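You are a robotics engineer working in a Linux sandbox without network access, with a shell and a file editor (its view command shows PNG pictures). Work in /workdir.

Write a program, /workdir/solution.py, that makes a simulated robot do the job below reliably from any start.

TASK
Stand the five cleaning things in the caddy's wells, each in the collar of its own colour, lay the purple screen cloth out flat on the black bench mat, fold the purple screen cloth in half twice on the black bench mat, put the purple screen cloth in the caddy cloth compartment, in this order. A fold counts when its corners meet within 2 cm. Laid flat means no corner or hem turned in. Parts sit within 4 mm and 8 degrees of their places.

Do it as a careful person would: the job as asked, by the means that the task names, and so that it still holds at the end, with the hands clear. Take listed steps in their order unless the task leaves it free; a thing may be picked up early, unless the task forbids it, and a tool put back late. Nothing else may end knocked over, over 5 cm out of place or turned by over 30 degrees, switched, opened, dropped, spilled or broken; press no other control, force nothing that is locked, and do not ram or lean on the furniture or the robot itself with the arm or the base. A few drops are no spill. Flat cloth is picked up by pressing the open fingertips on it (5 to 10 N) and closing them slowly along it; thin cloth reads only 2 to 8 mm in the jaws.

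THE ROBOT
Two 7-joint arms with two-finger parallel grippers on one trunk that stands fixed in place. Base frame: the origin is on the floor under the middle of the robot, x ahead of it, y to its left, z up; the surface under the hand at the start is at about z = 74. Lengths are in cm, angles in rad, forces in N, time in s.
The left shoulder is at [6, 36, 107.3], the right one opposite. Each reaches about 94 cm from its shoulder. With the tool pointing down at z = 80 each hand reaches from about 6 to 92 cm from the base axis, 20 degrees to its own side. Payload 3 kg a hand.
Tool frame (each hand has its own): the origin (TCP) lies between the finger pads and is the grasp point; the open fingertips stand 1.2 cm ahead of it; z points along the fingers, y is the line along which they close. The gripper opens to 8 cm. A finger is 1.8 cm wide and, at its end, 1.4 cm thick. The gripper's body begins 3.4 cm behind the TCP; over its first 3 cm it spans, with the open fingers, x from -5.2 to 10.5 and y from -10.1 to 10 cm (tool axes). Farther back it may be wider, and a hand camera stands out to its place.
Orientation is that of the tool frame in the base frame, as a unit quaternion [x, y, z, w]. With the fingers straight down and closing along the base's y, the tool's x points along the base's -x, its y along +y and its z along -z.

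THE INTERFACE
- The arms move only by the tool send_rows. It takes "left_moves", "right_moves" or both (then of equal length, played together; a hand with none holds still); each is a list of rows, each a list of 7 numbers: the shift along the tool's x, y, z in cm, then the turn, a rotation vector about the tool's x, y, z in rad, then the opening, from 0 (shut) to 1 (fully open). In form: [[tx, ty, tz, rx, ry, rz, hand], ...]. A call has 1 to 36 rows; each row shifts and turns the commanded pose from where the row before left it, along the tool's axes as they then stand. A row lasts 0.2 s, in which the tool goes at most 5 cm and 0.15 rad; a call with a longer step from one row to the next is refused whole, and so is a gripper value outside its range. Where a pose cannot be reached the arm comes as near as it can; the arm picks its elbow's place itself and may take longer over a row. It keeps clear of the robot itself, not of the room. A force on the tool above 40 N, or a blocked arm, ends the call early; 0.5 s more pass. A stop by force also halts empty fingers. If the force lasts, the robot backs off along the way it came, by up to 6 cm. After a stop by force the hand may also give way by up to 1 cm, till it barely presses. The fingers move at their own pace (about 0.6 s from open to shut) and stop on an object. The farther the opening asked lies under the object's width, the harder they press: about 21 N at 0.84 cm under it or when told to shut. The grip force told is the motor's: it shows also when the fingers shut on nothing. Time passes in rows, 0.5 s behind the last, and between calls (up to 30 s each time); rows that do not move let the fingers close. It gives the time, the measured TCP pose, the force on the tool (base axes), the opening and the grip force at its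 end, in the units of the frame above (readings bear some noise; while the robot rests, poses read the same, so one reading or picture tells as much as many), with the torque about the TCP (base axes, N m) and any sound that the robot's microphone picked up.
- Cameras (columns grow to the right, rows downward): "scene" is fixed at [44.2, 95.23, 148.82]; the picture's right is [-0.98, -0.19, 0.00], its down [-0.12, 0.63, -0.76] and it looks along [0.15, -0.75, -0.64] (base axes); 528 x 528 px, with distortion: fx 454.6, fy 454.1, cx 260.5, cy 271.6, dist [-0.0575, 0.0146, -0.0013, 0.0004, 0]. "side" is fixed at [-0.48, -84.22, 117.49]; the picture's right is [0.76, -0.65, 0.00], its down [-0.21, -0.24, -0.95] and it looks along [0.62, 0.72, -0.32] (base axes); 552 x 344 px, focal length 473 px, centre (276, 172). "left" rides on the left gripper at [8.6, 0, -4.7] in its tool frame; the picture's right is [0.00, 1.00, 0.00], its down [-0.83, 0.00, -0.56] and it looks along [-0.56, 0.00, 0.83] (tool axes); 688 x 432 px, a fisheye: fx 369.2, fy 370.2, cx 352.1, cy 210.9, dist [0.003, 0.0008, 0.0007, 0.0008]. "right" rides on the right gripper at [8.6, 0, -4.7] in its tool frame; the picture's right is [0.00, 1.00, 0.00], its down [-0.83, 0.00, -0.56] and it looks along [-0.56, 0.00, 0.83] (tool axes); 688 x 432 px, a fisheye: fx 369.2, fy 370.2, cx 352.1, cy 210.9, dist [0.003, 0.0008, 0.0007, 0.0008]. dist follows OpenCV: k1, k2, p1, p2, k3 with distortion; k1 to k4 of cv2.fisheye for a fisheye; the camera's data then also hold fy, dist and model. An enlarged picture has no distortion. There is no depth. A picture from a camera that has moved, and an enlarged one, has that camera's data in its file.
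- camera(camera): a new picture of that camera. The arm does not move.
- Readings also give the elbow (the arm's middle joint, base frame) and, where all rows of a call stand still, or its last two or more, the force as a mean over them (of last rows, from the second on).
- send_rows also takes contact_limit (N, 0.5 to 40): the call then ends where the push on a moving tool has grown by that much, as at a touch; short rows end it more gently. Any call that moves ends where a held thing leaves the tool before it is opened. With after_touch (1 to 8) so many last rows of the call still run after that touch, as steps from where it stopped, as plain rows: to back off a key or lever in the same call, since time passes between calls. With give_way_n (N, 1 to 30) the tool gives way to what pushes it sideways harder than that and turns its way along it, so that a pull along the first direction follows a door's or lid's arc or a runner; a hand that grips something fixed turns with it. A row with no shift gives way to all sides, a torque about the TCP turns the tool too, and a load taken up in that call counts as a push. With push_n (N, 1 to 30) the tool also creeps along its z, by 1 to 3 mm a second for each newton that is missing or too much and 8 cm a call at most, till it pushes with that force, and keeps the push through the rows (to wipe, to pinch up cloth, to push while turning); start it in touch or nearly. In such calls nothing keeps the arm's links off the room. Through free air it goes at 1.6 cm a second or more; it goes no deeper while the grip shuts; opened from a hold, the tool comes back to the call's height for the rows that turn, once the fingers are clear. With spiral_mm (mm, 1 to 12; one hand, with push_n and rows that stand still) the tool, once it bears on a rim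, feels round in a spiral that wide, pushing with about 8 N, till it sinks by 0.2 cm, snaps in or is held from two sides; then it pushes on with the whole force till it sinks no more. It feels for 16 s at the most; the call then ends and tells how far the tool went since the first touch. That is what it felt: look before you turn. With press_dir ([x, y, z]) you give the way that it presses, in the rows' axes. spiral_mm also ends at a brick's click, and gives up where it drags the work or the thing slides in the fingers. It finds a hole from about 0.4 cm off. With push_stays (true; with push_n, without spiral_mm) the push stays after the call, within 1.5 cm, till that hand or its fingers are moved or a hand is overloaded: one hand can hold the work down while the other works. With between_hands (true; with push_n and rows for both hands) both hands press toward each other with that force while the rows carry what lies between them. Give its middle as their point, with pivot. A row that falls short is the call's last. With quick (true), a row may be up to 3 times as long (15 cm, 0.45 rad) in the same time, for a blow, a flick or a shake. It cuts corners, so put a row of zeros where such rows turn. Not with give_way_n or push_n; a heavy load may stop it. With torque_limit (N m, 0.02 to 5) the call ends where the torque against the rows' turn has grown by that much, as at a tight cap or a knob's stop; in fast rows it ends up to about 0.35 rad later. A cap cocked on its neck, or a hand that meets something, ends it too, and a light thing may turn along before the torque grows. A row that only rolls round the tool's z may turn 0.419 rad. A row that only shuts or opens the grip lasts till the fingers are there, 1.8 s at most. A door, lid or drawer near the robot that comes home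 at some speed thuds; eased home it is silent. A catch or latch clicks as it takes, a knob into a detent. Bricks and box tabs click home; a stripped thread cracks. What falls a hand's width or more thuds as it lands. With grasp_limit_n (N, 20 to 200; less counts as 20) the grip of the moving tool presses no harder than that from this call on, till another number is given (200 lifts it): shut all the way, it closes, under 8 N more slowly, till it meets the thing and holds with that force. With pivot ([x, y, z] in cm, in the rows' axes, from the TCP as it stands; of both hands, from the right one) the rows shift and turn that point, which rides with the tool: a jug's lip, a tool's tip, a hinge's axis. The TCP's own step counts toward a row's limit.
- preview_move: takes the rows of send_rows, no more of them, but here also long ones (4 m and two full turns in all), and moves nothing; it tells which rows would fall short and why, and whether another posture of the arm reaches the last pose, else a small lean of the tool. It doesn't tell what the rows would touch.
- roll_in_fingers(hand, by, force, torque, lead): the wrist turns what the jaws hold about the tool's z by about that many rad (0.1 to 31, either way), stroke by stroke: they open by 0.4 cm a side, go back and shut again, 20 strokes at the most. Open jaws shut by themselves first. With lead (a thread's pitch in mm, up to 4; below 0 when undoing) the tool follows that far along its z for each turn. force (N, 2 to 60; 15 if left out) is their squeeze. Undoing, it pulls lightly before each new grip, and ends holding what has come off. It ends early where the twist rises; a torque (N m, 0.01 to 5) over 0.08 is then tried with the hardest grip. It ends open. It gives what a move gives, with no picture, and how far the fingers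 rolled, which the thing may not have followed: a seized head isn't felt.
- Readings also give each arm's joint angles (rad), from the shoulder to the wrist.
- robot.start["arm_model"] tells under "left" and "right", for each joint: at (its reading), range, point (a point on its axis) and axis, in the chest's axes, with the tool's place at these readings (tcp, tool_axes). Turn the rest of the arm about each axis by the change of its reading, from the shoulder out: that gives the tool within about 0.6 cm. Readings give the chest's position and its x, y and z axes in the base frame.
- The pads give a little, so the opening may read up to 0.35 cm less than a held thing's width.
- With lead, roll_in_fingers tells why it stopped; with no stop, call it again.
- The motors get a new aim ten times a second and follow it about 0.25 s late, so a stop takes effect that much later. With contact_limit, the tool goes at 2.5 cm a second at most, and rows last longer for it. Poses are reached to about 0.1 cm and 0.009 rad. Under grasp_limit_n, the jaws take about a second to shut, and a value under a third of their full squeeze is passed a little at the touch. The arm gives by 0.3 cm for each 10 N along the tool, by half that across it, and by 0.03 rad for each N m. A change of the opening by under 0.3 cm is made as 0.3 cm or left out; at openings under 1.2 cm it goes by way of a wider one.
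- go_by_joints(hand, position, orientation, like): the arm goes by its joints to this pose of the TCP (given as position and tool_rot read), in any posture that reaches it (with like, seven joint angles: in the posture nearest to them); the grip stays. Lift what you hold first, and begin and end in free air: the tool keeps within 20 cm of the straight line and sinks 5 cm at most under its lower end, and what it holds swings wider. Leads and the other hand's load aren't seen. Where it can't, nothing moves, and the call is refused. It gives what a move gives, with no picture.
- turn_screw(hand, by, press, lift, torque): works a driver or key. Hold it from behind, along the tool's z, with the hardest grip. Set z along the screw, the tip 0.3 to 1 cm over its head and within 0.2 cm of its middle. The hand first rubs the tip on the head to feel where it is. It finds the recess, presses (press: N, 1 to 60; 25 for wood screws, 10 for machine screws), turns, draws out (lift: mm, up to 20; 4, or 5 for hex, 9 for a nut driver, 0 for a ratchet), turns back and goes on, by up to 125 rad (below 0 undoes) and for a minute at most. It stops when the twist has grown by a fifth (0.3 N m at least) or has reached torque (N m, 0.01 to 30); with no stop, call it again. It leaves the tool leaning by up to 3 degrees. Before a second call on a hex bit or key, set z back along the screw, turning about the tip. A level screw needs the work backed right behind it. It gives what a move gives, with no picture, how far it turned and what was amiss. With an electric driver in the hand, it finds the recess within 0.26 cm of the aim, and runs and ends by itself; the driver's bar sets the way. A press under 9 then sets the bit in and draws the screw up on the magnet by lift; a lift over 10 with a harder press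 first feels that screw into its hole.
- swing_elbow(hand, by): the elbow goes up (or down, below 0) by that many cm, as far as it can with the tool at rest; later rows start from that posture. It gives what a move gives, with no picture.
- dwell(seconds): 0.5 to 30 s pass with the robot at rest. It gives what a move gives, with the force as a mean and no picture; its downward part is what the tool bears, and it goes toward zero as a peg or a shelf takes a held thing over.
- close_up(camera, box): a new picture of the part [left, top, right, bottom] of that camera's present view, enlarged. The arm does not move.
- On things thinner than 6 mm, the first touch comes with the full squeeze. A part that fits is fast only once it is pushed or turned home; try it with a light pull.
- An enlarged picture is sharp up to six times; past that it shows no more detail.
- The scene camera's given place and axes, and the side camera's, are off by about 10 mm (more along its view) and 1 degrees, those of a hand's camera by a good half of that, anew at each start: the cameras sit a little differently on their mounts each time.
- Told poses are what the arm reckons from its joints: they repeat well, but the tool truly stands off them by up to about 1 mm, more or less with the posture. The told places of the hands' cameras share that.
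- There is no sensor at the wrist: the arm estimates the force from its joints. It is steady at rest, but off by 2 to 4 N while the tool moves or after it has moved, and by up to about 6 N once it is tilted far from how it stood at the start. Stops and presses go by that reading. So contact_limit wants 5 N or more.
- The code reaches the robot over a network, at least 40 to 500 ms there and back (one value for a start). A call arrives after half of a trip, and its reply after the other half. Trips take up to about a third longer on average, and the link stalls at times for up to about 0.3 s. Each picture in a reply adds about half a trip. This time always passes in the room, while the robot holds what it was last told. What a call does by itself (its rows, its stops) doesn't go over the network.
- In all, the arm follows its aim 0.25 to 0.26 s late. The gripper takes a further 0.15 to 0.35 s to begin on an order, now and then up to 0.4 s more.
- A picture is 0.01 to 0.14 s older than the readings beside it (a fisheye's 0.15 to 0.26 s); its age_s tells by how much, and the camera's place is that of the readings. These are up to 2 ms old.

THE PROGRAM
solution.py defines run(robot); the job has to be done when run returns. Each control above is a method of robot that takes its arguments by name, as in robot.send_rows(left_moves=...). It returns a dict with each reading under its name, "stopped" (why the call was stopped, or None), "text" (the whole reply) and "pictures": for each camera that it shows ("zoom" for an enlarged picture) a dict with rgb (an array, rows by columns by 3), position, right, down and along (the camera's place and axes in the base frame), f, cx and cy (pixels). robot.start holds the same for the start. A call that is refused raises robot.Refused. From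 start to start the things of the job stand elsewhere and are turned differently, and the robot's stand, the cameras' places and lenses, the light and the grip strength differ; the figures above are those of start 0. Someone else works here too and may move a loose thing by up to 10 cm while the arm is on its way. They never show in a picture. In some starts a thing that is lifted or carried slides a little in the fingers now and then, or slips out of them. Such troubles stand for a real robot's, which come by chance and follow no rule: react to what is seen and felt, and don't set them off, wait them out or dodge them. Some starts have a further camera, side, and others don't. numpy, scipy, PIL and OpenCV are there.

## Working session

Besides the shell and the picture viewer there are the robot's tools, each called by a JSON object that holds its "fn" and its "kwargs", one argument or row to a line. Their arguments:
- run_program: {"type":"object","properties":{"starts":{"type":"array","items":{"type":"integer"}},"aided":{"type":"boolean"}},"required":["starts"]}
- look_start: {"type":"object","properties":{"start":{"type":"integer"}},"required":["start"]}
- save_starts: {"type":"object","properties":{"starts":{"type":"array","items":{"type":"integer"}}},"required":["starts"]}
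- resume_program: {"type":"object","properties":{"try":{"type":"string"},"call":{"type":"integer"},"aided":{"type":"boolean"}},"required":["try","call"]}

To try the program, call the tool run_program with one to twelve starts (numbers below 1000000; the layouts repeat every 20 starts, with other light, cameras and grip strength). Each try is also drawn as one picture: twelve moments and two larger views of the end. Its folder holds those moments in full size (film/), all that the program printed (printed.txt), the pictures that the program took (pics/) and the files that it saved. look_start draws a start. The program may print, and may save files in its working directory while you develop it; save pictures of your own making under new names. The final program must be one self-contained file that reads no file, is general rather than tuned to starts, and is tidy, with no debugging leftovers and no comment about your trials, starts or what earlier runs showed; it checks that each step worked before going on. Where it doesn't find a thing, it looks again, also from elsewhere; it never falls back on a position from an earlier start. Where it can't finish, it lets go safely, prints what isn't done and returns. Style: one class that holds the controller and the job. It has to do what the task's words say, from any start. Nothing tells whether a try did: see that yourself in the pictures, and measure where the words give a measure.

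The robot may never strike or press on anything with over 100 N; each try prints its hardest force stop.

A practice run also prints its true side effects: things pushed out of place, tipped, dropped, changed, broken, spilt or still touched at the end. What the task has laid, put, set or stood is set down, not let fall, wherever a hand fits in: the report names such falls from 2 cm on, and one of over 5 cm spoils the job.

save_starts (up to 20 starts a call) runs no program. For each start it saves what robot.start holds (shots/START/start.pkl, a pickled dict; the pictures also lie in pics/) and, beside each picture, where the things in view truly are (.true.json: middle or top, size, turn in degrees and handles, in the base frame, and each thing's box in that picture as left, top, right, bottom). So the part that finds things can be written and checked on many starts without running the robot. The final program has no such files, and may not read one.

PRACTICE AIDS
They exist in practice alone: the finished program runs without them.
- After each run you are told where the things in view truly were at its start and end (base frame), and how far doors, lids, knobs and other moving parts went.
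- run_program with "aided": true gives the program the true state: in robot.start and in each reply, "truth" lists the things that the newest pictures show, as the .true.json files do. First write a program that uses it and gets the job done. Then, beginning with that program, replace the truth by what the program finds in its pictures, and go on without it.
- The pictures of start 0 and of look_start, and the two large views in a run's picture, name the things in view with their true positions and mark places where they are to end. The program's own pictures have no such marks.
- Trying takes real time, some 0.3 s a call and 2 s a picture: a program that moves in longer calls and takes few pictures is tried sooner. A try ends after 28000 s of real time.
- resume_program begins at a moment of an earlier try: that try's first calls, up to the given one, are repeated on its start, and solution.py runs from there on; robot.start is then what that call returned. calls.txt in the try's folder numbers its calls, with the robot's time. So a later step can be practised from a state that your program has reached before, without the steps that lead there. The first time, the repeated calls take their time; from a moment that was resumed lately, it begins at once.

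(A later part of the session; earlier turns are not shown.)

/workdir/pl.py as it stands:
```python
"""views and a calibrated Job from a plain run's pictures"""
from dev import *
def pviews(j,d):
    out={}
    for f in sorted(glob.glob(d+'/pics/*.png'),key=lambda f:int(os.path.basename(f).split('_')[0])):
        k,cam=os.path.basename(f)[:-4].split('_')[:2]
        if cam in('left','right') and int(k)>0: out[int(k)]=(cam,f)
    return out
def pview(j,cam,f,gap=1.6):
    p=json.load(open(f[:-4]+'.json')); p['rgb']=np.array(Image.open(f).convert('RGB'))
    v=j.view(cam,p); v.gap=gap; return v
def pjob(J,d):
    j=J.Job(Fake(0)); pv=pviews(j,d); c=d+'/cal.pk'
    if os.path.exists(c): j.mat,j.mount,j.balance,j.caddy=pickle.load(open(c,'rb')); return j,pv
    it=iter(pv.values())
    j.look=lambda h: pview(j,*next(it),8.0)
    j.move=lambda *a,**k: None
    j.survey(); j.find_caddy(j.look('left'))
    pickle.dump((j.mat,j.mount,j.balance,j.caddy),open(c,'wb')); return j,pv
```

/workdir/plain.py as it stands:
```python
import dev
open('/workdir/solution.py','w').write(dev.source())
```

View /workdir/v/a.png

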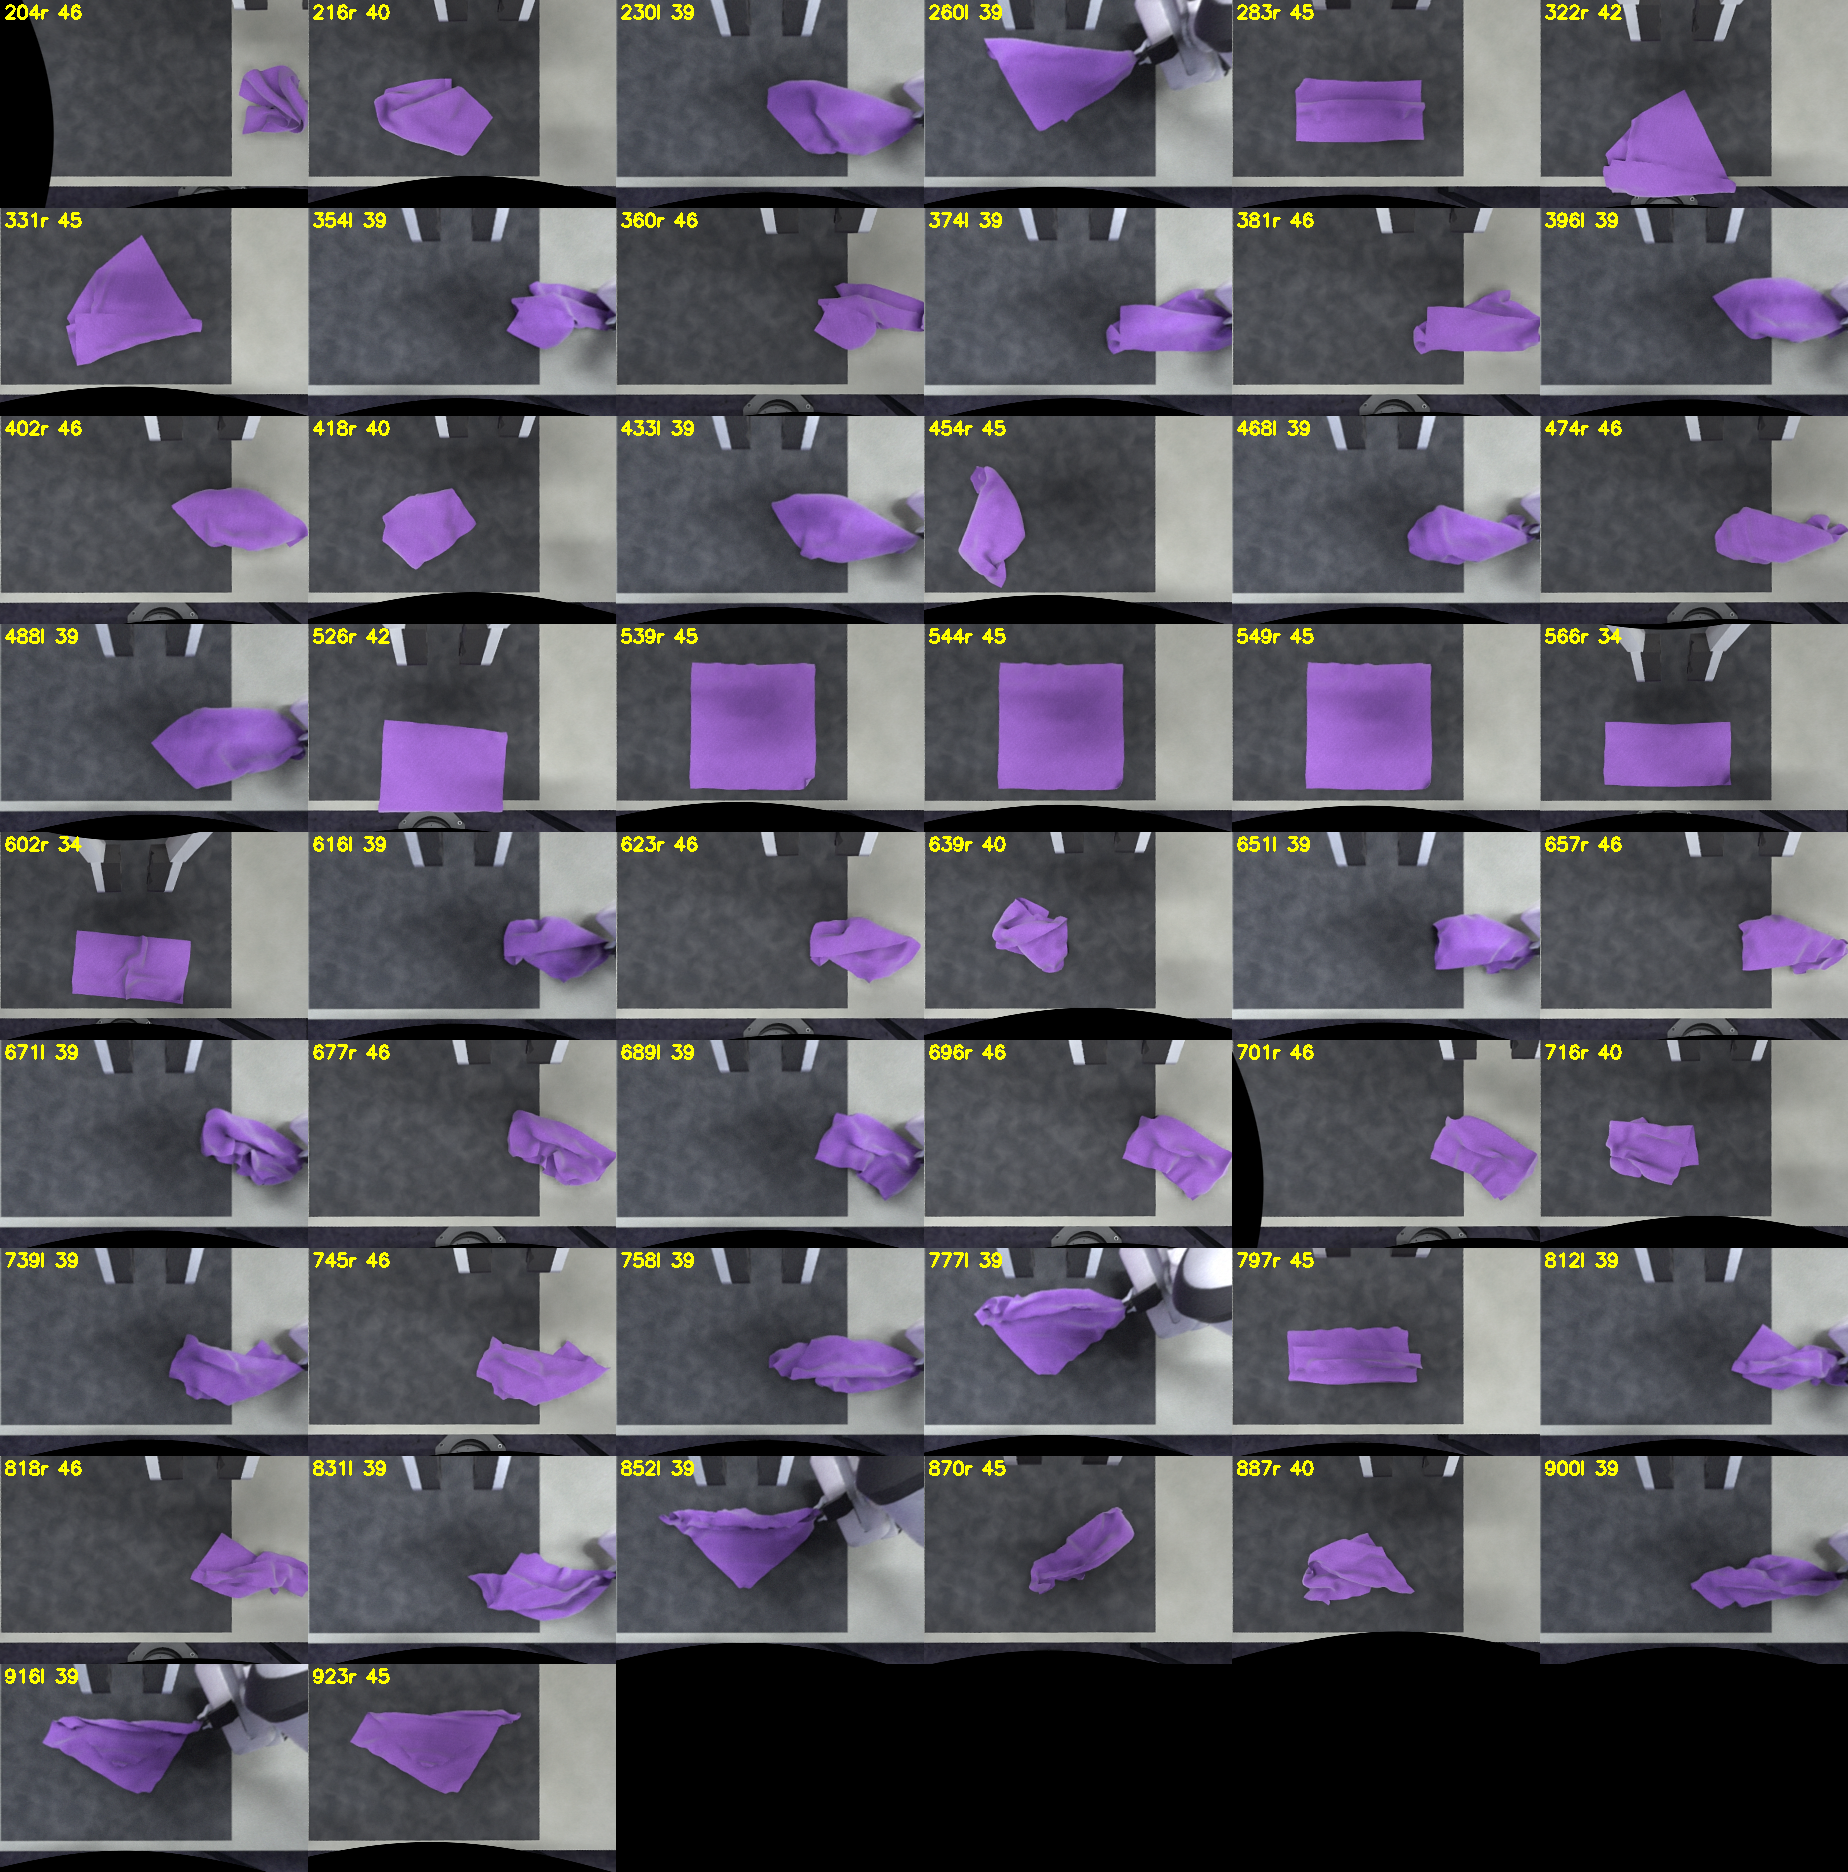

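```bash
cd /workdir && ls && wc -l solution.py src/*.py && cp solution.py /tmp/sol_before.py && python3 plain.py && cmp solution.py /tmp/sol_before.py && echo same && cat stages.py
```

```text
__pycache__
_job.py
_old.py
after.py
ar.py
base.py
chain.py
cmpmask.py
dbg.py
dbg2.py
dev.py
e1.py
e2.py
e3.py
ed.py
ev1.pk
ev1.py
ev2.py
ev3.py
ev4.py
ev5.py
ev6.py
exp1.py
exp10.py
exp11.py
exp12.py
exp2.py
exp3.py
exp4.py
exp5.py
exp6.py
exp7.py
exp8.py
exp9.py
exp_prepA.py
exp_spread.py
f2.py
gl.py
good_v2.py
ha.py
hang.py
harness.py
harness_ctx4.py
hm.py
imperf.py
kite.py
kr.py
kt.py
kv.py
last.py
lg.sh
one.py
packets.pk
pcol.py
pf.py
pf2.py
pf3.py
pget.py
pics
pk.py
pl.py
plain.py
rb.py
rk.py
rng.py
runs
seq.py
shots
solution.py
src
src_ctx10
src_ctx11
src_ctx13
src_ctx4
src_ctx5
src_ctx6
src_ctx7
src_ctx8
src_ctx9
src_v1
src_v2
src_v3
stages.py
start0
sv.py
sw.py
t1.py
tools.py
tv.py
tv2.py
v
  1655 solution.py
    90 src/00_head.py
    51 src/10_geom.py
   153 src/20_motion.py
   173 src/30_camera.py
   189 src/40_things.py
   350 src/50_stock.py
   154 src/60_clothsee.py
   281 src/70_cloth.py
   179 src/80_fold.py
    35 src/90_run.py
  3310 total
same
"""last accepted flat / strip / packet / stowed views of plain runs, cropped from above"""
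from pl import *
from tools import sheet
J=load(); n=int(sys.argv[1]); only=sys.argv[2:]
ims=[];labs=[]
for d in runs(n):
    st=d.split('start')[-1]
    if only and st not in only: continue
    j,pv=pjob(J,d); found={}; want=4; line=[]
    for k in sorted(pv,reverse=True):
        cam,f=pv[k]
        v=pview(j,cam,f)
        if v.origin[2]<100: continue
        sh=j.cloth_shape(v)
        if not sh or sh.sure.mean()<0.99: continue
        b=j.rectangle(sh)
        s=4 if b.middle[1]>j.mat[1]+30 else j.form(b,0.8)
        if s==want and abs(v.origin[2]-108)<1.5 or s==want==1:
            found[s]=(k,v,b); want-=1
            if not want: break
    for s in (1,2,3,4):
        if s not in found: ims.append(np.zeros((300,300,3),np.uint8)); labs.append('none'); continue
        k,v,b=found[s]; h=19 if s<3 else 11
        g=np.stack(np.meshgrid(np.linspace(h,-h,300),np.linspace(h,-h,300),indexing='ij'),-1)+b.middle
        u=j.project(v,j.at_height(g,74.1)).astype(np.float32).reshape(300,300,2)
        im=cv2.remap(v.rgb,u[...,0],u[...,1],cv2.INTER_CUBIC)
        ims.append(np.clip(im*1.35,0,255).astype(np.uint8)); labs.append(f'{st} {s} #{k}')
        line.append(f'{s}: size {np.round(b.size,1)} gaps {np.round(b.gaps,1)}')
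    print(st,*line[:3],sep=' | ')
sheet(ims,8,'v/a.png',0.78,labs)
```

```bash
cd /workdir && sed -n 1,620p solution.py
```

```text
"""Stock the screen-care caddy: five things into their wells, then spread, fold and stow the cloth."""
import re
from types import SimpleNamespace

import cv2
import numpy as np
from scipy import ndimage
from scipy.optimize import least_squares
from scipy.spatial.distance import cdist
from scipy.spatial.transform import Rotation

HANDS = ("left", "right")
SIDE = {"left": 1.0, "right": -1.0}
UP = np.array([0.0, 0.0, 1.0])
BENCH = 74.0                      # height of the bench top
TIP = 1.2                         # fingertips ahead of the TCP
HEEL = np.array([0.9, 0.0, TIP])  # the fingertips' edge on the camera's side, in the tool's axes
MAT = np.array([45.5, 58.0])      # depth and width of the bench mat
FRONT = 25.5                      # from the mat's middle to the bench's front edge
WALL = 31.5                       # from the mat's middle to the wall behind the bench
EDGES = ((0, -1), (0, 1), (1, -1), (1, 1))

COLLAR_TOP = 77.1
WELL_FLOOR = 74.5
WELL_ROW = 9.85                   # from the caddy's middle to its row of wells
CADDY = np.array([25.6, 20.0])
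COMPARTMENT = -2.6                # from the caddy's middle to that of its cloth compartment

# The five things, in the order in which the hand still fits in between them. hue and spread are
# in degrees; shape lists (height, radius) from the foot up and is coloured up to `painted`, above
# which it is light (cap 1) or dark (cap -1); grip is the height at which the left hand, which has to
# fit in between the wells, and the right hand hold the thing, and width its width there; well is the
# place of its well along the row and collar the collar's radius.
THINGS = {
    "green polish jar": SimpleNamespace(
        hue=142, spread=45, pale=0.2, shape=[(0, 1.88), (4.3, 1.88), (5.8, 1.9)],
        heel=0.2, label=(1.6, 3.9), painted=4.4, cap=1, grip=(5.0, 4.0), width=3.8, well=-0.17, collar=2.06),
    "yellow swab tube": SimpleNamespace(
        hue=43, spread=11, pale=0.42, shape=[(0, 1.13), (6.9, 1.13), (8.0, 1.15)],
        heel=0.17, label=(3.5, 5.7), painted=6.8, cap=1, grip=(7.4, 6.0), width=2.3, well=-4.23, collar=1.36),
    "red screen brush": SimpleNamespace(
        hue=1, spread=10, pale=0.42, shape=[(0, 0.92), (5.3, 0.92), (5.6, 0.82), (6.6, 0.82), (8.0, 1.05), (9.0, 0.5)],
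        heel=0.17, label=(0, 0), painted=5.68, cap=1, grip=(7.7, 7.7), width=2.1, well=3.61, collar=1.16),
    "orange dust blower": SimpleNamespace(
        hue=19, spread=8, pale=0.45,
        shape=[(0, 1.32), (3.5, 1.32), (4.6, 1.69), (6.2, 1.69), (7.7, 0.6), (7.75, 0.48), (10.4, 0.22)],
        heel=0.17, label=(0, 0), painted=7.7, cap=-1, grip=(9.2, 9.2), width=0.9, well=-7.76, collar=1.6),
    "blue screen spray": SimpleNamespace(
        hue=221, spread=11, pale=0.45,
        shape=[(0, 1.58), (7.5, 1.58), (8.5, 0.97), (9.7, 0.95), (9.75, 0.63), (11.0, 0.63)],
        heel=0.17, label=(3.2, 5.5), painted=8.47, cap=1, grip=(9.8, 9.8), width=1.9, well=7.39, collar=1.8),
}
CLOTH = 31.4                      # side of the square cloth
PRESS = 7.0                       # with which the fingertips pinch it up
CELL = 0.2                        # of the maps of the cloth
CLOTH_STEPS = ("lay the cloth out flat", "fold it in half", "fold it in half again", "put it in its compartment")
PURPLE = SimpleNamespace(hue=279, spread=28, pale=0.2)

# Points inside a gripper's body, its camera and its wrist, in the tool's axes.
HAND_BODY = np.array([[x, y, z] for x in (-2, 2) for y in np.linspace(-8.5, 8.5, 6) for z in (-5, -9)]
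                     + [[8.6, 0, -5], [6, 0, -9], [-5, 0, -12], [2, 0, -14], [-2, 0, -19], [2, 0, -19]], float)

Unfinished = RuntimeError           # raised where a step cannot be completed


class Job:
    """The arm controller, the vision and the steps of the job."""

    def __init__(self, robot):
        self.robot = robot
        self.state = dict(robot.start)
        self.shoulder = {h: np.add(self.state["chest position"], self.state["arm_model"][h]["point"][0]) for h in HANDS}
        self.opening = {h: min(1.0, self.state[h + "_grip_width"] / 8) for h in HANDS}
        self.drift = {h: 0.0 for h in HANDS}
        self.mount = {h: np.zeros(6) for h in HANDS}
        self.balance = {h: np.ones(3) for h in HANDS}
        self.mat = None
        self.caddy = None
        self.seen = {}
        self.last_place = {}
        self.misses = 0
        self.held = None
        self.stocked = []
        self.stage = 0
        self.slack = 0.0
        self.ways = []
        self.missed_corners = []
        self.cloth_place = None
        self.heap = np.zeros((0, 3))

    # ------------------------------------------------------------------ geometry

    @staticmethod
    def check(condition, trouble):
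        if not condition:
            raise Unfinished(trouble)

    @staticmethod
    def unit(v):
        v = np.asarray(v, float)
        return v / np.maximum(np.linalg.norm(v, axis=-1, keepdims=True), 1e-9)

    @staticmethod
    def heading(degrees):
        return np.array([np.cos(np.radians(degrees)), np.sin(np.radians(degrees))])

    @staticmethod
    def bearing(v):
        return float(np.degrees(np.arctan2(v[1], v[0])))

    @staticmethod
    def wrap(degrees, period=360.0):
        return (degrees + period / 2) % period - period / 2

    @staticmethod
    def tool(yaw=0.0, pitch=0.0, roll=0.0):
        """Tool axes for a stance. At zero the fingers point down and close along y, with the camera
        on the robot's side; pitch leans the fingers away from the camera, roll leans them along y."""
        turn = Rotation.from_euler("ZYX", [yaw, -pitch, roll], degrees=True).as_matrix()
        return turn @ np.diag([-1.0, 1.0, -1.0])

    @classmethod
    def placed(cls, frame, x, y):
        """Base coordinates of a point given in a level frame (x, y, turn in degrees)."""
        along = cls.heading(frame[2])
        return np.asarray(frame[:2]) + np.multiply.outer(x, along) + np.multiply.outer(y, [-along[1], along[0]])

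    def on_mat(self, x, y):
        return self.placed(self.mat, x, y)

    @classmethod
    def within(cls, frame, points, half):
        """Which points lie in a rectangle that reaches half (x, y) to either side of a frame's origin."""
        local = cls.placed([0, 0, -frame[2]], *(np.asarray(points)[..., :2] - frame[:2]).T)
        return np.all(np.abs(local) < half, axis=-1)

    @staticmethod
    def at_height(points, height):
        points = np.asarray(points, float)[..., :2]
        return np.concatenate([points, np.full_like(points[..., :1], height)], -1)

    # ------------------------------------------------------------------ arms

    def call(self, name, **arguments):
        try:
            reply = getattr(self.robot, name)(**arguments)
        except self.robot.Refused as refusal:
            raise Unfinished(f"the robot refused a call ({refusal})") from refusal
        self.state.update(reply)
        return reply

    def position(self, hand):
        return np.array(self.state[hand + "_position"], float)

    def orientation(self, hand):
        return Rotation.from_quat(self.state[hand + "_tool_rot"]).as_matrix()

    def width(self, hand):
        return float(self.state[hand + "_grip_width"])

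    def force(self, hand):
        return np.array(self.state[hand + "_wrist_force"], float)

    def azimuth(self, hand, position):
        return self.bearing(np.asarray(position)[:2] - self.shoulder[hand][:2])

    def stance(self, hand):
        """The tool's (yaw, pitch, roll), with the yaw counted as far as the wrist is wound."""
        axes = self.orientation(hand) @ np.diag([-1.0, 1.0, -1.0])
        yaw, pitch, roll = Rotation.from_matrix(axes).as_euler("ZYX", degrees=True)
        wound = self.azimuth(hand, self.position(hand)) + SIDE[hand] * np.degrees(self.state[hand + "_joint angles"][6])
        return np.array([wound + self.wrap(yaw - wound), -pitch, roll])

    def easy_yaw(self, hand, position, yaw, period=360.0):
        """The yaw, counted in whole periods, that is nearest to the middle of the wrist's range."""
        middle = self.azimuth(hand, position) - SIDE[hand] * 45
        return middle + self.wrap(yaw - middle, period)

    def reaches(self, hand, position, stance, margin=0.0):
        """Whether the arm is long enough for this pose and its wrist turns that far."""
        along = self.tool(*stance)[:, 2]
        flange = np.asarray(position) - 20.7 * along - self.shoulder[hand]
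        ahead = flange @ along
        stretch = np.hypot(ahead, np.linalg.norm(flange - ahead * along) - 8.8)
        wound = SIDE[hand] * (stance[0] - self.azimuth(hand, position))
        return 23.3 < stretch < 70.6 - margin and -195 < wound < 105

    def track(self, step, turn, paths):
        """Each hand's (position, stance, opening) row by row along waypoints of that form, from where it is.
        None, or an item left out, keeps the former value."""
        tracks = {h: [(self.position(h), self.stance(h), self.opening[h])] for h in HANDS}
        for k in range(max(len(path) for path in paths.values())):
            now, goal, count = {h: tracks[h][-1] for h in HANDS}, {}, 1
            for h in HANDS:
                path = paths.get(h, [(None,)])
                position, stance, opening = (*path[min(k, len(path) - 1)], None, None)[:3]
                goal[h] = (now[h][0] if position is None else np.array(position, float),
                           now[h][1] if stance is None else np.array([*stance, 0.0, 0.0][:3]),
                           now[h][2] if opening is None else float(np.clip(opening, 0, 1)))
                swing = np.abs(goal[h][1] - now[h][1])
                needed = max(np.linalg.norm(goal[h][0] - now[h][0]) / step, np.hypot(swing[1], swing[0] + swing[2]) / turn)
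                count = max(count, int(np.ceil(needed - 1e-6)))
            for h in HANDS:
                positions, stances = (np.linspace(now[h][i], goal[h][i], count + 1)[1:] for i in (0, 1))
                tracks[h] += [(position, stance, goal[h][2]) for position, stance in zip(positions, stances)]
        return tracks

    def move(self, step=3.8, turn=7.0, rest=0, options=None, **paths):
        """Lead one or both hands through waypoints; returns why the arm stopped early, or None."""
        tracks = {h: [(position, self.tool(*stance), opening) for position, stance, opening in track + track[-1:] * rest]
                  for h, track in self.track(step, turn, paths).items()}
        gaps = [cdist(*(position + HAND_BODY @ axes.T for position, axes, _ in poses)).min() for poses in zip(*tracks.values())]
        self.check(min(gaps) > min(6.0, gaps[0] - 0.3), "the hands would have met")
        done, misses = 0, 0
        while done < len(gaps) - 1:
            rows = {h: self.rows(h, tracks[h][done + 1:done + 37]) for h in paths}
            if misses > 4 or any(np.linalg.norm(r[0][:3]) > 4.95 or np.linalg.norm(r[0][3:6]) > 0.149 for r in rows.values()):
                return "out of reach"
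            if self.send(rows, **(options or {})):
                return self.state["stopped"]
            short = re.search(r"out of reach.*?row (\d+)", self.state["text"])
            done, misses = done + (int(short[1]) if short else 36), misses + bool(short)
        for hand in [] if options else paths:
            self.raise_elbow(hand)
        return None

    def rows(self, hand, poses):
        """The rows that take a hand from where it is through poses (position, axes, opening)."""
        starts = [(self.position(hand), self.orientation(hand)), *poses]
        return [[*((position - start[0]) @ start[1]).tolist(), *Rotation.from_matrix(start[1].T @ axes).as_rotvec().tolist(), opening]
                for start, (position, axes, opening) in zip(starts, poses)]

    def send(self, rows, **options):
        """Play rows for one or both hands; returns why they were stopped, or None."""
        self.opening.update({h: r[-1][6] for h, r in rows.items()})
        return self.call("send_rows", **{h + "_moves": r for h, r in rows.items()}, **options)["stopped"]

    def go(self, hand, position, stance=None, opening=None, **how):
        return self.move(**{hand: [(position, stance, opening)]}, **how)

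    def arrived(self, hand, position, stance, within):
        off = Rotation.from_matrix(self.orientation(hand).T @ self.tool(*stance)).magnitude()
        return np.linalg.norm(self.position(hand) - position) < within and off < 0.005 + within / 10

    def settle(self, hand, position, stance):
        """Close the last millimetres to a pose; returns whether the arm got there."""
        for _ in range(3):
            if not self.arrived(hand, position, stance, 0.07):
                self.go(hand, position, stance, step=1.0)
        return self.arrived(hand, position, stance, 0.2)

    def travel(self, hand, position, stance, opening=None, level=92.0):
        """Go to a pose by a way that stays above everything on the bench."""
        here = self.position(hand)
        level = max(min(here[2], position[2]), min(level, max(here[2], position[2])), 89.0)
        path = [(self.at_height(here, level),)] if here[2] < level - 0.5 else []
        path += [(self.at_height(position, max(level, position[2])), stance, opening)]
        path += [(position,)] if position[2] < level - 1e-6 else []
        return self.move(rest=1, **{hand: path})

    def repose(self, name, **arguments):
        """Ask for a change of posture, which the robot may refuse; returns whether it was made."""
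        try:
            return not self.call(name, **arguments)["stopped"]
        except Unfinished:
            return False

    def raise_elbow(self, hand):
        """Swing the elbow back up where it has drifted aside."""
        drift = abs(self.state[hand + "_joint angles"][2])
        if drift > max(0.5, self.drift[hand] + 0.25) and self.position(hand)[2] > 77.0:
            self.repose("swing_elbow", hand=hand, by=10.0)
            self.drift[hand] = abs(self.state[hand + "_joint angles"][2])
        self.drift[hand] = min(self.drift[hand], drift)

    def twist(self, hand):
        """How far the upper arm or the forearm is rolled out of the arm's plain posture."""
        angles = np.abs(self.state[hand + "_joint angles"])
        return max(angles[2], 0.7 * angles[4])

    def park(self, hand, opening=1.0):
        """Take a hand up and aside, and give its arm the plain posture."""
        place = np.array([max(self.mat[0] - 22, 42), SIDE[hand] * 40, 104.0])
        if np.linalg.norm(self.position(hand) - place) > 2:
            self.travel(hand, place, (0, 0), opening)
        if self.twist(hand) > 0.35:
            self.repose("go_by_joints", hand=hand, position=place.tolist(), orientation=[0.0, 1.0, 0.0, 0.0],
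                        like=[0.0, -0.35, 0.0, 2.5, 0.0, 1.0, 0.0])

    def use(self, hand):
        """Get an empty hand ready for work, with the other one out of its way."""
        self.park(HANDS[hand == "left"])
        if self.twist(hand) > 1.1:
            self.park(hand)
< truncated lines 295-390 >
...  band = ((np.abs(beyond - middle) < 1.1) & beside).astype(np.float32)
                    share, light = (cv2.filter2D(m, -1, band / band.sum(), borderType=cv2.BORDER_CONSTANT)
                                    for m in (seen, level))
                    means.append(light / np.maximum(share, 1e-3))
                    shares.append(np.clip(3 * share, 0, 1))
                score = score + np.minimum(*shares) * (np.tanh(1.5 * (means[0] - means[1])) - 0.25)
            cell_index = np.unravel_index(score.argmax(), score.shape)
            if score[cell_index] > best[0]:
                best = (score[cell_index], np.array([*(low + np.array(cell_index) * cell), turn]))
        return best[1], best[0]

    def mat_edges(self, view, reach):
        """Pixels on the mat's outline, found within reach (cm) of where it is expected, and their edges."""
        grey = cv2.GaussianBlur(self.grey(view), (0, 0), 0.8)
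        found, edges = [], []
        for edge, (axis, sign) in enumerate(EDGES):
            local = np.zeros((2, 50, 41))
            local[axis] = sign * (MAT[axis] / 2 + np.linspace(-reach, reach, 41))
            local[1 - axis] = np.linspace(-1, 1, 50)[:, None] * (MAT[1 - axis] / 2 - 2)
            pixels = self.project(view, np.dstack([self.on_mat(*local), np.full((50, 41), BENCH)]))
            for line, profile in zip(pixels, self.sample(grey, pixels)):
                dark, light = profile[:5].mean(), profile[-5:].mean()
                rising = np.flatnonzero(np.diff((profile > (dark + light) / 2).astype(int)))
                if len(rising) == 1 and light > 1.5 * dark and self.clear_of_fingers(view, line).all():
                    k = rising[0]
                    share = ((dark + light) / 2 - profile[k]) / (profile[k + 1] - profile[k])
                    found.append(line[k] + share * (line[k + 1] - line[k]))
                    edges.append(edge)
        return np.reshape(found, (-1, 2)), np.array(edges, int)

    def fit_mounts(self, views):
        """Fit the mat's place and both cameras' mounts to the mat's outline in all views."""
        prior = np.array([0.5, 0.5, 0.5, 0.012, 0.012, 0.012] * 2)

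        def misfit(values):
            self.mat = values[:3]
            self.mount = {"left": values[4:10], "right": values[10:16]}
            along = self.heading(self.mat[2])
            normals = np.array([-along, along, [along[1], -along[0]], [-along[1], along[0]]])
            parts = [values[4:] / prior * 0.3]
            for view, (pixels, edges) in zip(views, outlines):
                points = self.on_level(view, pixels)
                beyond = np.sum((points[:, :2] - self.mat[:2]) * normals[edges], 1) - MAT[edges // 2] / 2 - values[3]
                parts.append(beyond * 300 / np.linalg.norm(points - view.origin, axis=1))
            return np.concatenate(parts)

        values = np.concatenate([self.mat, [0.0], self.mount["left"], self.mount["right"]])
        for reach in (2.5, 1.2, 0.8):
            outlines = [self.mat_edges(view, reach) for view in views]
            values = least_squares(misfit, values, loss="soft_l1", x_scale=np.r_[1, 1, 1, 1, prior]).x
        errors = misfit(values)[12:]
        return float(np.median(np.abs(errors))) if len(errors) > 100 else np.inf

    def survey(self):
        """Find the mat, then calibrate both hand cameras on its outline from several poses."""
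        for x, y, z, pitch in ((52, 20, 108, -15), (46, 22, 118, -8), (58, 26, 116, -15)):
            self.move(rest=1, **{h: [([x, SIDE[h] * y, z], (0, pitch), 1.0)] for h in HANDS})
            views = [self.look(h) for h in HANDS]
            self.mat, match = self.find_mat(views)
            if match > 1.0 and self.fit_mounts(views) < 0.6:
                break
        else:
            raise Unfinished("the bench mat was not found")
        for x, y, z, yaw, pitch in ((-14, 22, 95, 45, -20), (-12, 20, 93, -50, -25), (-14, 23, 92, 0, -45),
                                    (-8, 22, 97, -10, 10)):
            self.move(rest=1, **{h: [([*self.on_mat(x, SIDE[h] * y), z], (SIDE[h] * yaw, pitch))]
                                 for h in HANDS})
            views += [self.look(h) for h in HANDS]
        if self.fit_mounts(views) > 0.6:
            raise Unfinished("the hand cameras could not be calibrated")
        grid = self.at_height(self.on_mat(*np.meshgrid(np.linspace(-20, 20, 30), np.linspace(-26, 26, 30))), BENCH)
        for view in views[:2]:
            pixels = self.project(view, grid)
            columns, rows = pixels[self.clear_of_fingers(view, pixels)].astype(int).T
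            neutral = np.median(view.rgb[rows, columns], axis=0)
            self.balance[view.camera] = neutral.mean() / neutral
        return views

    # ------------------------------------------------------------------ seeing the five things

    def balanced(self, view):
        return (view.rgb * (self.balance.get(view.camera, np.ones(3)) / 255)).astype(np.float32)

    def coloured(self, view, colour):
        """Mask of the pixels that have this colour."""
        hue, strength, light = cv2.split(cv2.cvtColor(cv2.GaussianBlur(self.balanced(view), (0, 0), 0.9),
                                                      cv2.COLOR_RGB2HSV))
        mask = (np.abs(self.wrap(hue - colour.hue)) < colour.spread) & (strength > colour.pale)
        return (mask & (strength * light > 0.035)).astype(np.uint8)

    def tint(self, view, colour):
        """How much of this colour each pixel holds; zero for any grey."""
        weights = np.cos(np.radians(colour.hue - np.array([0, 120, 240])))
        return cv2.GaussianBlur(self.balanced(view) @ weights.astype(np.float32), (0, 0), 0.8)

    def outline(self, view, thing, foot, axis, beyond=0.0):
        """Points on the outline of a thing's coloured part as the camera sees it, moved outward by beyond."""
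        levels, radii = np.array(thing.shape).T
        eye = self.camera_pose(view)[0] - foot
        eye_level = eye @ axis
        near = self.unit(eye - eye_level * axis)
        distance = max(eye @ near, 1e-3)
        side = np.linspace(0.4, thing.painted - 0.4 - thing.label[1] + thing.label[0], 14)
        side = side + (side > thing.label[0]) * (thing.label[1] - thing.label[0])
        slope = (np.interp(side + 0.05, levels, radii) - np.interp(side - 0.05, levels, radii)) / 0.1
        graze = np.arccos(np.clip((np.interp(side, levels, radii) + slope * (eye_level - side)) / distance, -0.9, 0.9))
        arc = np.linspace(-0.9, 0.9, 15) * graze[0]
        height = np.concatenate([side, side, np.full(15, thing.heel), np.full(9, thing.painted)])
        angle = np.concatenate([graze, -graze, arc if eye_level > 0 else np.pi + arc, np.linspace(-0.9, 0.9, 9)])
        outward = np.outer(np.cos(angle), near) + np.outer(np.sin(angle), np.cross(axis, near))
        points = foot + np.outer(height, axis) + np.interp(height, levels, radii)[:, None] * outward
        tangent = np.vstack([np.tile(axis, (28, 1)), np.cross(axis, outward[28:])])
        normal = self.unit(np.cross(tangent, points - foot - eye))
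        away = np.vstack([outward[:28], 0.3 * outward[28:43] - axis, np.tile(axis, (9, 1))])
        return points + beyond * normal * np.sign(np.sum(normal * away, 1))[:, None]

    def trace(self, view, tint, thing, foot, axis, reach):
        """Where the colour ends near each outline point: pixels, normals (per cm) and whether found."""
        middle = self.project(view, self.outline(view, thing, foot, axis))
        normal = (self.project(view, self.outline(view, thing, foot, axis, 0.1)) - middle) / 0.1
        scale = np.maximum(np.linalg.norm(normal, axis=1), 1.0)
        reach = np.maximum(reach, 3.0 / scale)
        offsets = np.outer(reach, np.linspace(-1, 1, 25))
        lines = middle[:, None] + offsets[..., None] * normal[:, None]
        profile = self.sample(tint, lines)
        inner, outer = profile[:, :4].mean(1), profile[:, -4:].mean(1)
        share = np.clip((profile - outer[:, None]) / np.maximum(inner - outer, 1e-3)[:, None], 0, 1)
        edge = ((share[:, 1:] + share[:, :-1]).mean(1) - 1) * reach
        found = (inner - outer > 0.04) & (outer < 0.45 * inner) & self.in_picture(view, lines).all(1)
        return middle + edge[:, None] * normal, normal / scale[:, None] ** 2, found

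    def fit_pose(self, views, thing, pose_of, values, stiffness, reaches=(0.5, 0.3, 0.2)):
        """Fit the values of pose_of(values) -> (foot, axis) to the colour's edges; also the share that agrees."""
        tints = [self.tint(view, thing) for view in views]
        start = values = np.array(values, float)

        def misfit(trial):
            parts = [np.sum((self.project(view, self.outline(view, thing, *pose_of(trial))) - pixels) * normal, 1)[found]
                     for view, (pixels, normal, found) in zip(views, traces)]
            return np.concatenate([(trial - start) * stiffness, *parts])

        for reach in reaches:
            traces = [self.trace(view, tint, thing, *pose_of(values), reach) for view, tint in zip(views, tints)]
            values = least_squares(misfit, values, loss="cauchy", f_scale=reach / 5, max_nfev=25).x
        return values, np.sum(np.abs(misfit(values)[len(start):]) < 0.1) / (52 * len(views))

    def resting(self, thing, values):
        """Foot and axis of a thing that stands at (x, y), or lies with its foot at (x, y) toward a heading,
        perhaps raised by a fourth value on whatever is under it."""
        floor = WELL_FLOOR if self.within(self.caddy, values, CADDY / 2) else BENCH
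        if len(values) == 2:
            return self.at_height(values, floor), UP
        rise = (max(radius for _, radius in thing.shape) - thing.shape[0][1]) / 5.5
        return self.at_height(values, floor + thing.shape[0][1] + sum(values[3:])), self.unit([*self.heading(values[2]), rise])

    def capless(self, view, thing, foot, axis):
        """From 0, where a lying thing shows its cap at the end that is taken for its top, to 2, where the other end has it."""
        toward = self.camera_pose(view)[0] - foot
        crest = foot + 0.6 * np.interp(thing.painted + 0.5, *np.array(thing.shape).T) * self.unit(toward - toward @ axis * axis)
        beyond = np.array([0.35, 0.55, 0.75])
        ends = self.project(view, crest + np.multiply.outer([thing.painted + beyond, thing.heel - beyond], axis))
        top, bottom = np.log(self.sample(view.rgb.min(2), ends) + 10.0).mean(1)
        return 1 - np.tanh(thing.cap * (top - bottom))

    def on_bench(self, point):
        """Whether a point lies on the part of the bench that is worked on, and not behind the leaflet."""
        x, y = self.placed([0, 0, -self.mat[2]], *(point[:2] - self.mat[:2]))
        ahead, beside = self.placed([0, 0, -self.caddy[2]], *(point[:2] - self.caddy[:2]))
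        return abs(x) < 33 and -57 < y < 68 and not (ahead > WELL_ROW + 5 and abs(beside) < 24)

    def find_thing(self, view, name, near=None):
        """The best match of a thing in a view, standing or lying, or None; near is where it may still stand."""
        thing = THINGS[name]
        mask = self.coloured(view, thing)
        collar = self.well(thing) + (thing.collar + 0.6) * self.heading(np.arange(0, 360, 20)).T
        cv2.fillPoly(mask, [self.project(view, self.at_height(collar, COLLAR_TOP)).round().astype(np.int32)], 0)
        soft = cv2.GaussianBlur(mask.astype(np.float32), (0, 0), 1.0)
        shifts = self.at_height(np.stack(np.meshgrid(*[np.arange(-2.4, 2.5, 0.3)] * 2), -1).reshape(-1, 1, 2), 0.0)

        def shifted(guess):
            foot, axis = self.resting(thing, guess)
            inner, outer = (self.sample(soft, self.project(view, shifts + self.outline(view, thing, foot, axis, beyond))).mean(1)
                            for beyond in (-0.3, 0.3))
            shift = shifts[np.argmax(inner - outer), 0]
            doubt = 0.15 * self.capless(view, thing, foot + shift, axis) if len(guess) > 2 else 0.0
            return np.max(inner - outer) - doubt, np.r_[guess[:2] + shift[:2], guess[2:]]

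        guesses = [] if near is None else [shifted(near[:2])]
        _, _, stats, middles = cv2.connectedComponentsWithStats(cv2.dilate(mask, np.ones((5, 5), np.uint8)))
        for k in 1 + np.argsort(-stats[1:, cv2.CC_STAT_AREA])[:6]:
            upright, lying = (self.on_level(view, middles[k], BENCH + h) for h in (thing.painted / 2, 1.5))
            size = stats[k, cv2.CC_STAT_AREA] * (np.linalg.norm(upright - view.origin) / view.focal[0]) ** 2
            if self.on_bench(upright) and 1.5 < size < 110:
                turned = sorted((shifted(np.r_[lying[:2] - self.heading(a) * thing.painted / 2, a]) for a in range(0, 360, 12)),
                                key=lambda guess: -guess[0])
                guesses += [shifted(upright[:2]), *turned[:2], (turned[0][0], np.r_[turned[0][1], 0.0])]
        best = None
        for contrast, guess in guesses:
            if contrast > 0.28:
                values, agree = self.fit_pose([view], thing, lambda v: self.resting(thing, v), guess,
                                              np.array([0.02, 0.02, 0.002, 0.02])[:len(guess)])
                score = (agree + contrast) / 2 + 0.1 * (3 - len(guess))
                if score > (best.score if best else 0.48) and -0.5 < sum(values[3:]) < 6:
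                    foot, axis = self.resting(thing, values)
                    best = SimpleNamespace(foot=foot, axis=axis, standing=len(guess) == 2, score=score)
        return best

    # ------------------------------------------------------------------ seeing the caddy

    def well(self, thing, caddy=None):
        return self.placed(self.caddy if caddy is None else caddy, WELL_ROW, thing.well)

    def find_caddy(self, view):
        """Place the caddy by its five coloured collars; returns whether they were seen."""
        cell, low, high = 0.15, self.on_mat(-12, 18), self.on_mat(26, 68)
        maps = []
        for thing in THINGS.values():
            mask, seen = self.from_above(view, self.coloured(view, thing).astype(np.float32), low, high, cell, COLLAR_TOP)
            span = np.hypot(*np.meshgrid(*[np.arange(-20, 21) * cell] * 2)) - thing.collar
            ring, outside = np.abs(span) < 0.14, np.abs(span - 0.45) < 0.14
            maps.append(cv2.filter2D(mask * seen, -1, (ring / ring.sum() - outside / outside.sum()).astype(np.float32)))
        best = (0.0, None)
        for turn in np.arange(-30.0, 30.1, 1.5):
            offsets = [self.placed([0, 0, turn], 0.0, thing.well) / cell for thing in THINGS.values()]
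            score = sum(ndimage.shift(m, -np.round(offset), order=0) for m, offset in zip(maps, offsets))
            index = np.unravel_index(score.argmax(), score.shape)
            if score[index] > best[0]:
                best = (score[index], np.array([*(low + np.array(index) * cell - WELL_ROW * self.heading(turn)), turn]))
        if best[0] < 0.9:
            return False
        self.caddy = best[1]
```

```bash
cd /workdir && python3 stages.py 70
```

```text
1040 | 1: size [32.5 32. ] gaps [0.3 0.6 0.4 0.3] | 2: size [16.3 33. ] gaps [1.2 0.5 0.7 0.2] | 3: size [16.6 16.2] gaps [0.2 0.4 0.4 0.6]
1042 | 1: size [32.6 32.1] gaps [0.6 0.5 0.3 0.2] | 2: size [16.6 32.4] gaps [0.6 0.2 0.1 0.1] | 3: size [16.6 16.5] gaps [0.4 0.3 0.9 0.1]
1043 | 1: size [32.8 32.1] gaps [0.3 0.8 0.5 0. ] | 2: size [16.4 32.3] gaps [0.5 0.4 0.3 0.2] | 3: size [16.6 16.6] gaps [0.2 0.5 1.2 0.5]
1045 | 1: size [32.4 32. ] gaps [0.4 0.6 0.5 0.1] | 2: size [16.3 32.1] gaps [0.4 0.5 0.3 0.4] | 3: size [16.6 16.3] gaps [0.2 0.5 0.9 0.5]
1046 | 1: size [32.6 32. ] gaps [0.3 0.5 0.5 0.3] | 2: size [16.4 32.3] gaps [0.3 0.6 0.3 0.2] | 3: size [16.4 16.2] gaps [0.2 0.4 1.1 0.3]
1048 | 1: size [32.8 32.2] gaps [0.4 0.8 0.6 0.5] | 2: size [16.6 32.4] gaps [0.4 0.7 0.2 0.2] | 3: size [16.7 16.5] gaps [0.3 0.4 0.5 0.4]
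1049 | 1: size [32.2 31.6] gaps [0.6 0.1 0.5 0.1] | 2: size [16.4 32. ] gaps [0.7 0.5 0.4 0.3] | 3: size [16.4 16.4] gaps [0.2 0.6 1.5 0.3]
1051
1052 | 1: size [32.2 32.2] gaps [0.7 0.5 0.4 0.3] | 2: size [16.4 32.4] gaps [0.7 0.6 0.3 0.7] | 3: size [16.5 16.4] gaps [0.3 0.5 1.8 0.4]
1055 | 1: size [32.4 32.1] gaps [0.4 0.6 0.4 0.6] | 2: size [16.5 32.2] gaps [0.5 0.3 0.3 0.2] | 3: size [16.6 16.4] gaps [0.3 0.4 1.1 0.5]
1057 | 1: size [32.4 32. ] gaps [0.5 0.5 0.7 0.5] | 2: size [16.3 32.2] gaps [0.5 0.6 0.2 0.2] | 3: size [16.6 16.2] gaps [0.3 0.6 0.2 0.1]
1058 | 1: size [32.6 32.4] gaps [0.7 0.4 0.7 0.2] | 2: size [16.4 32.4] gaps [0.5 0.3 0.2 0.3] | 3: size [16.7 16.7] gaps [0.4 0.7 1.5 0.5]
```

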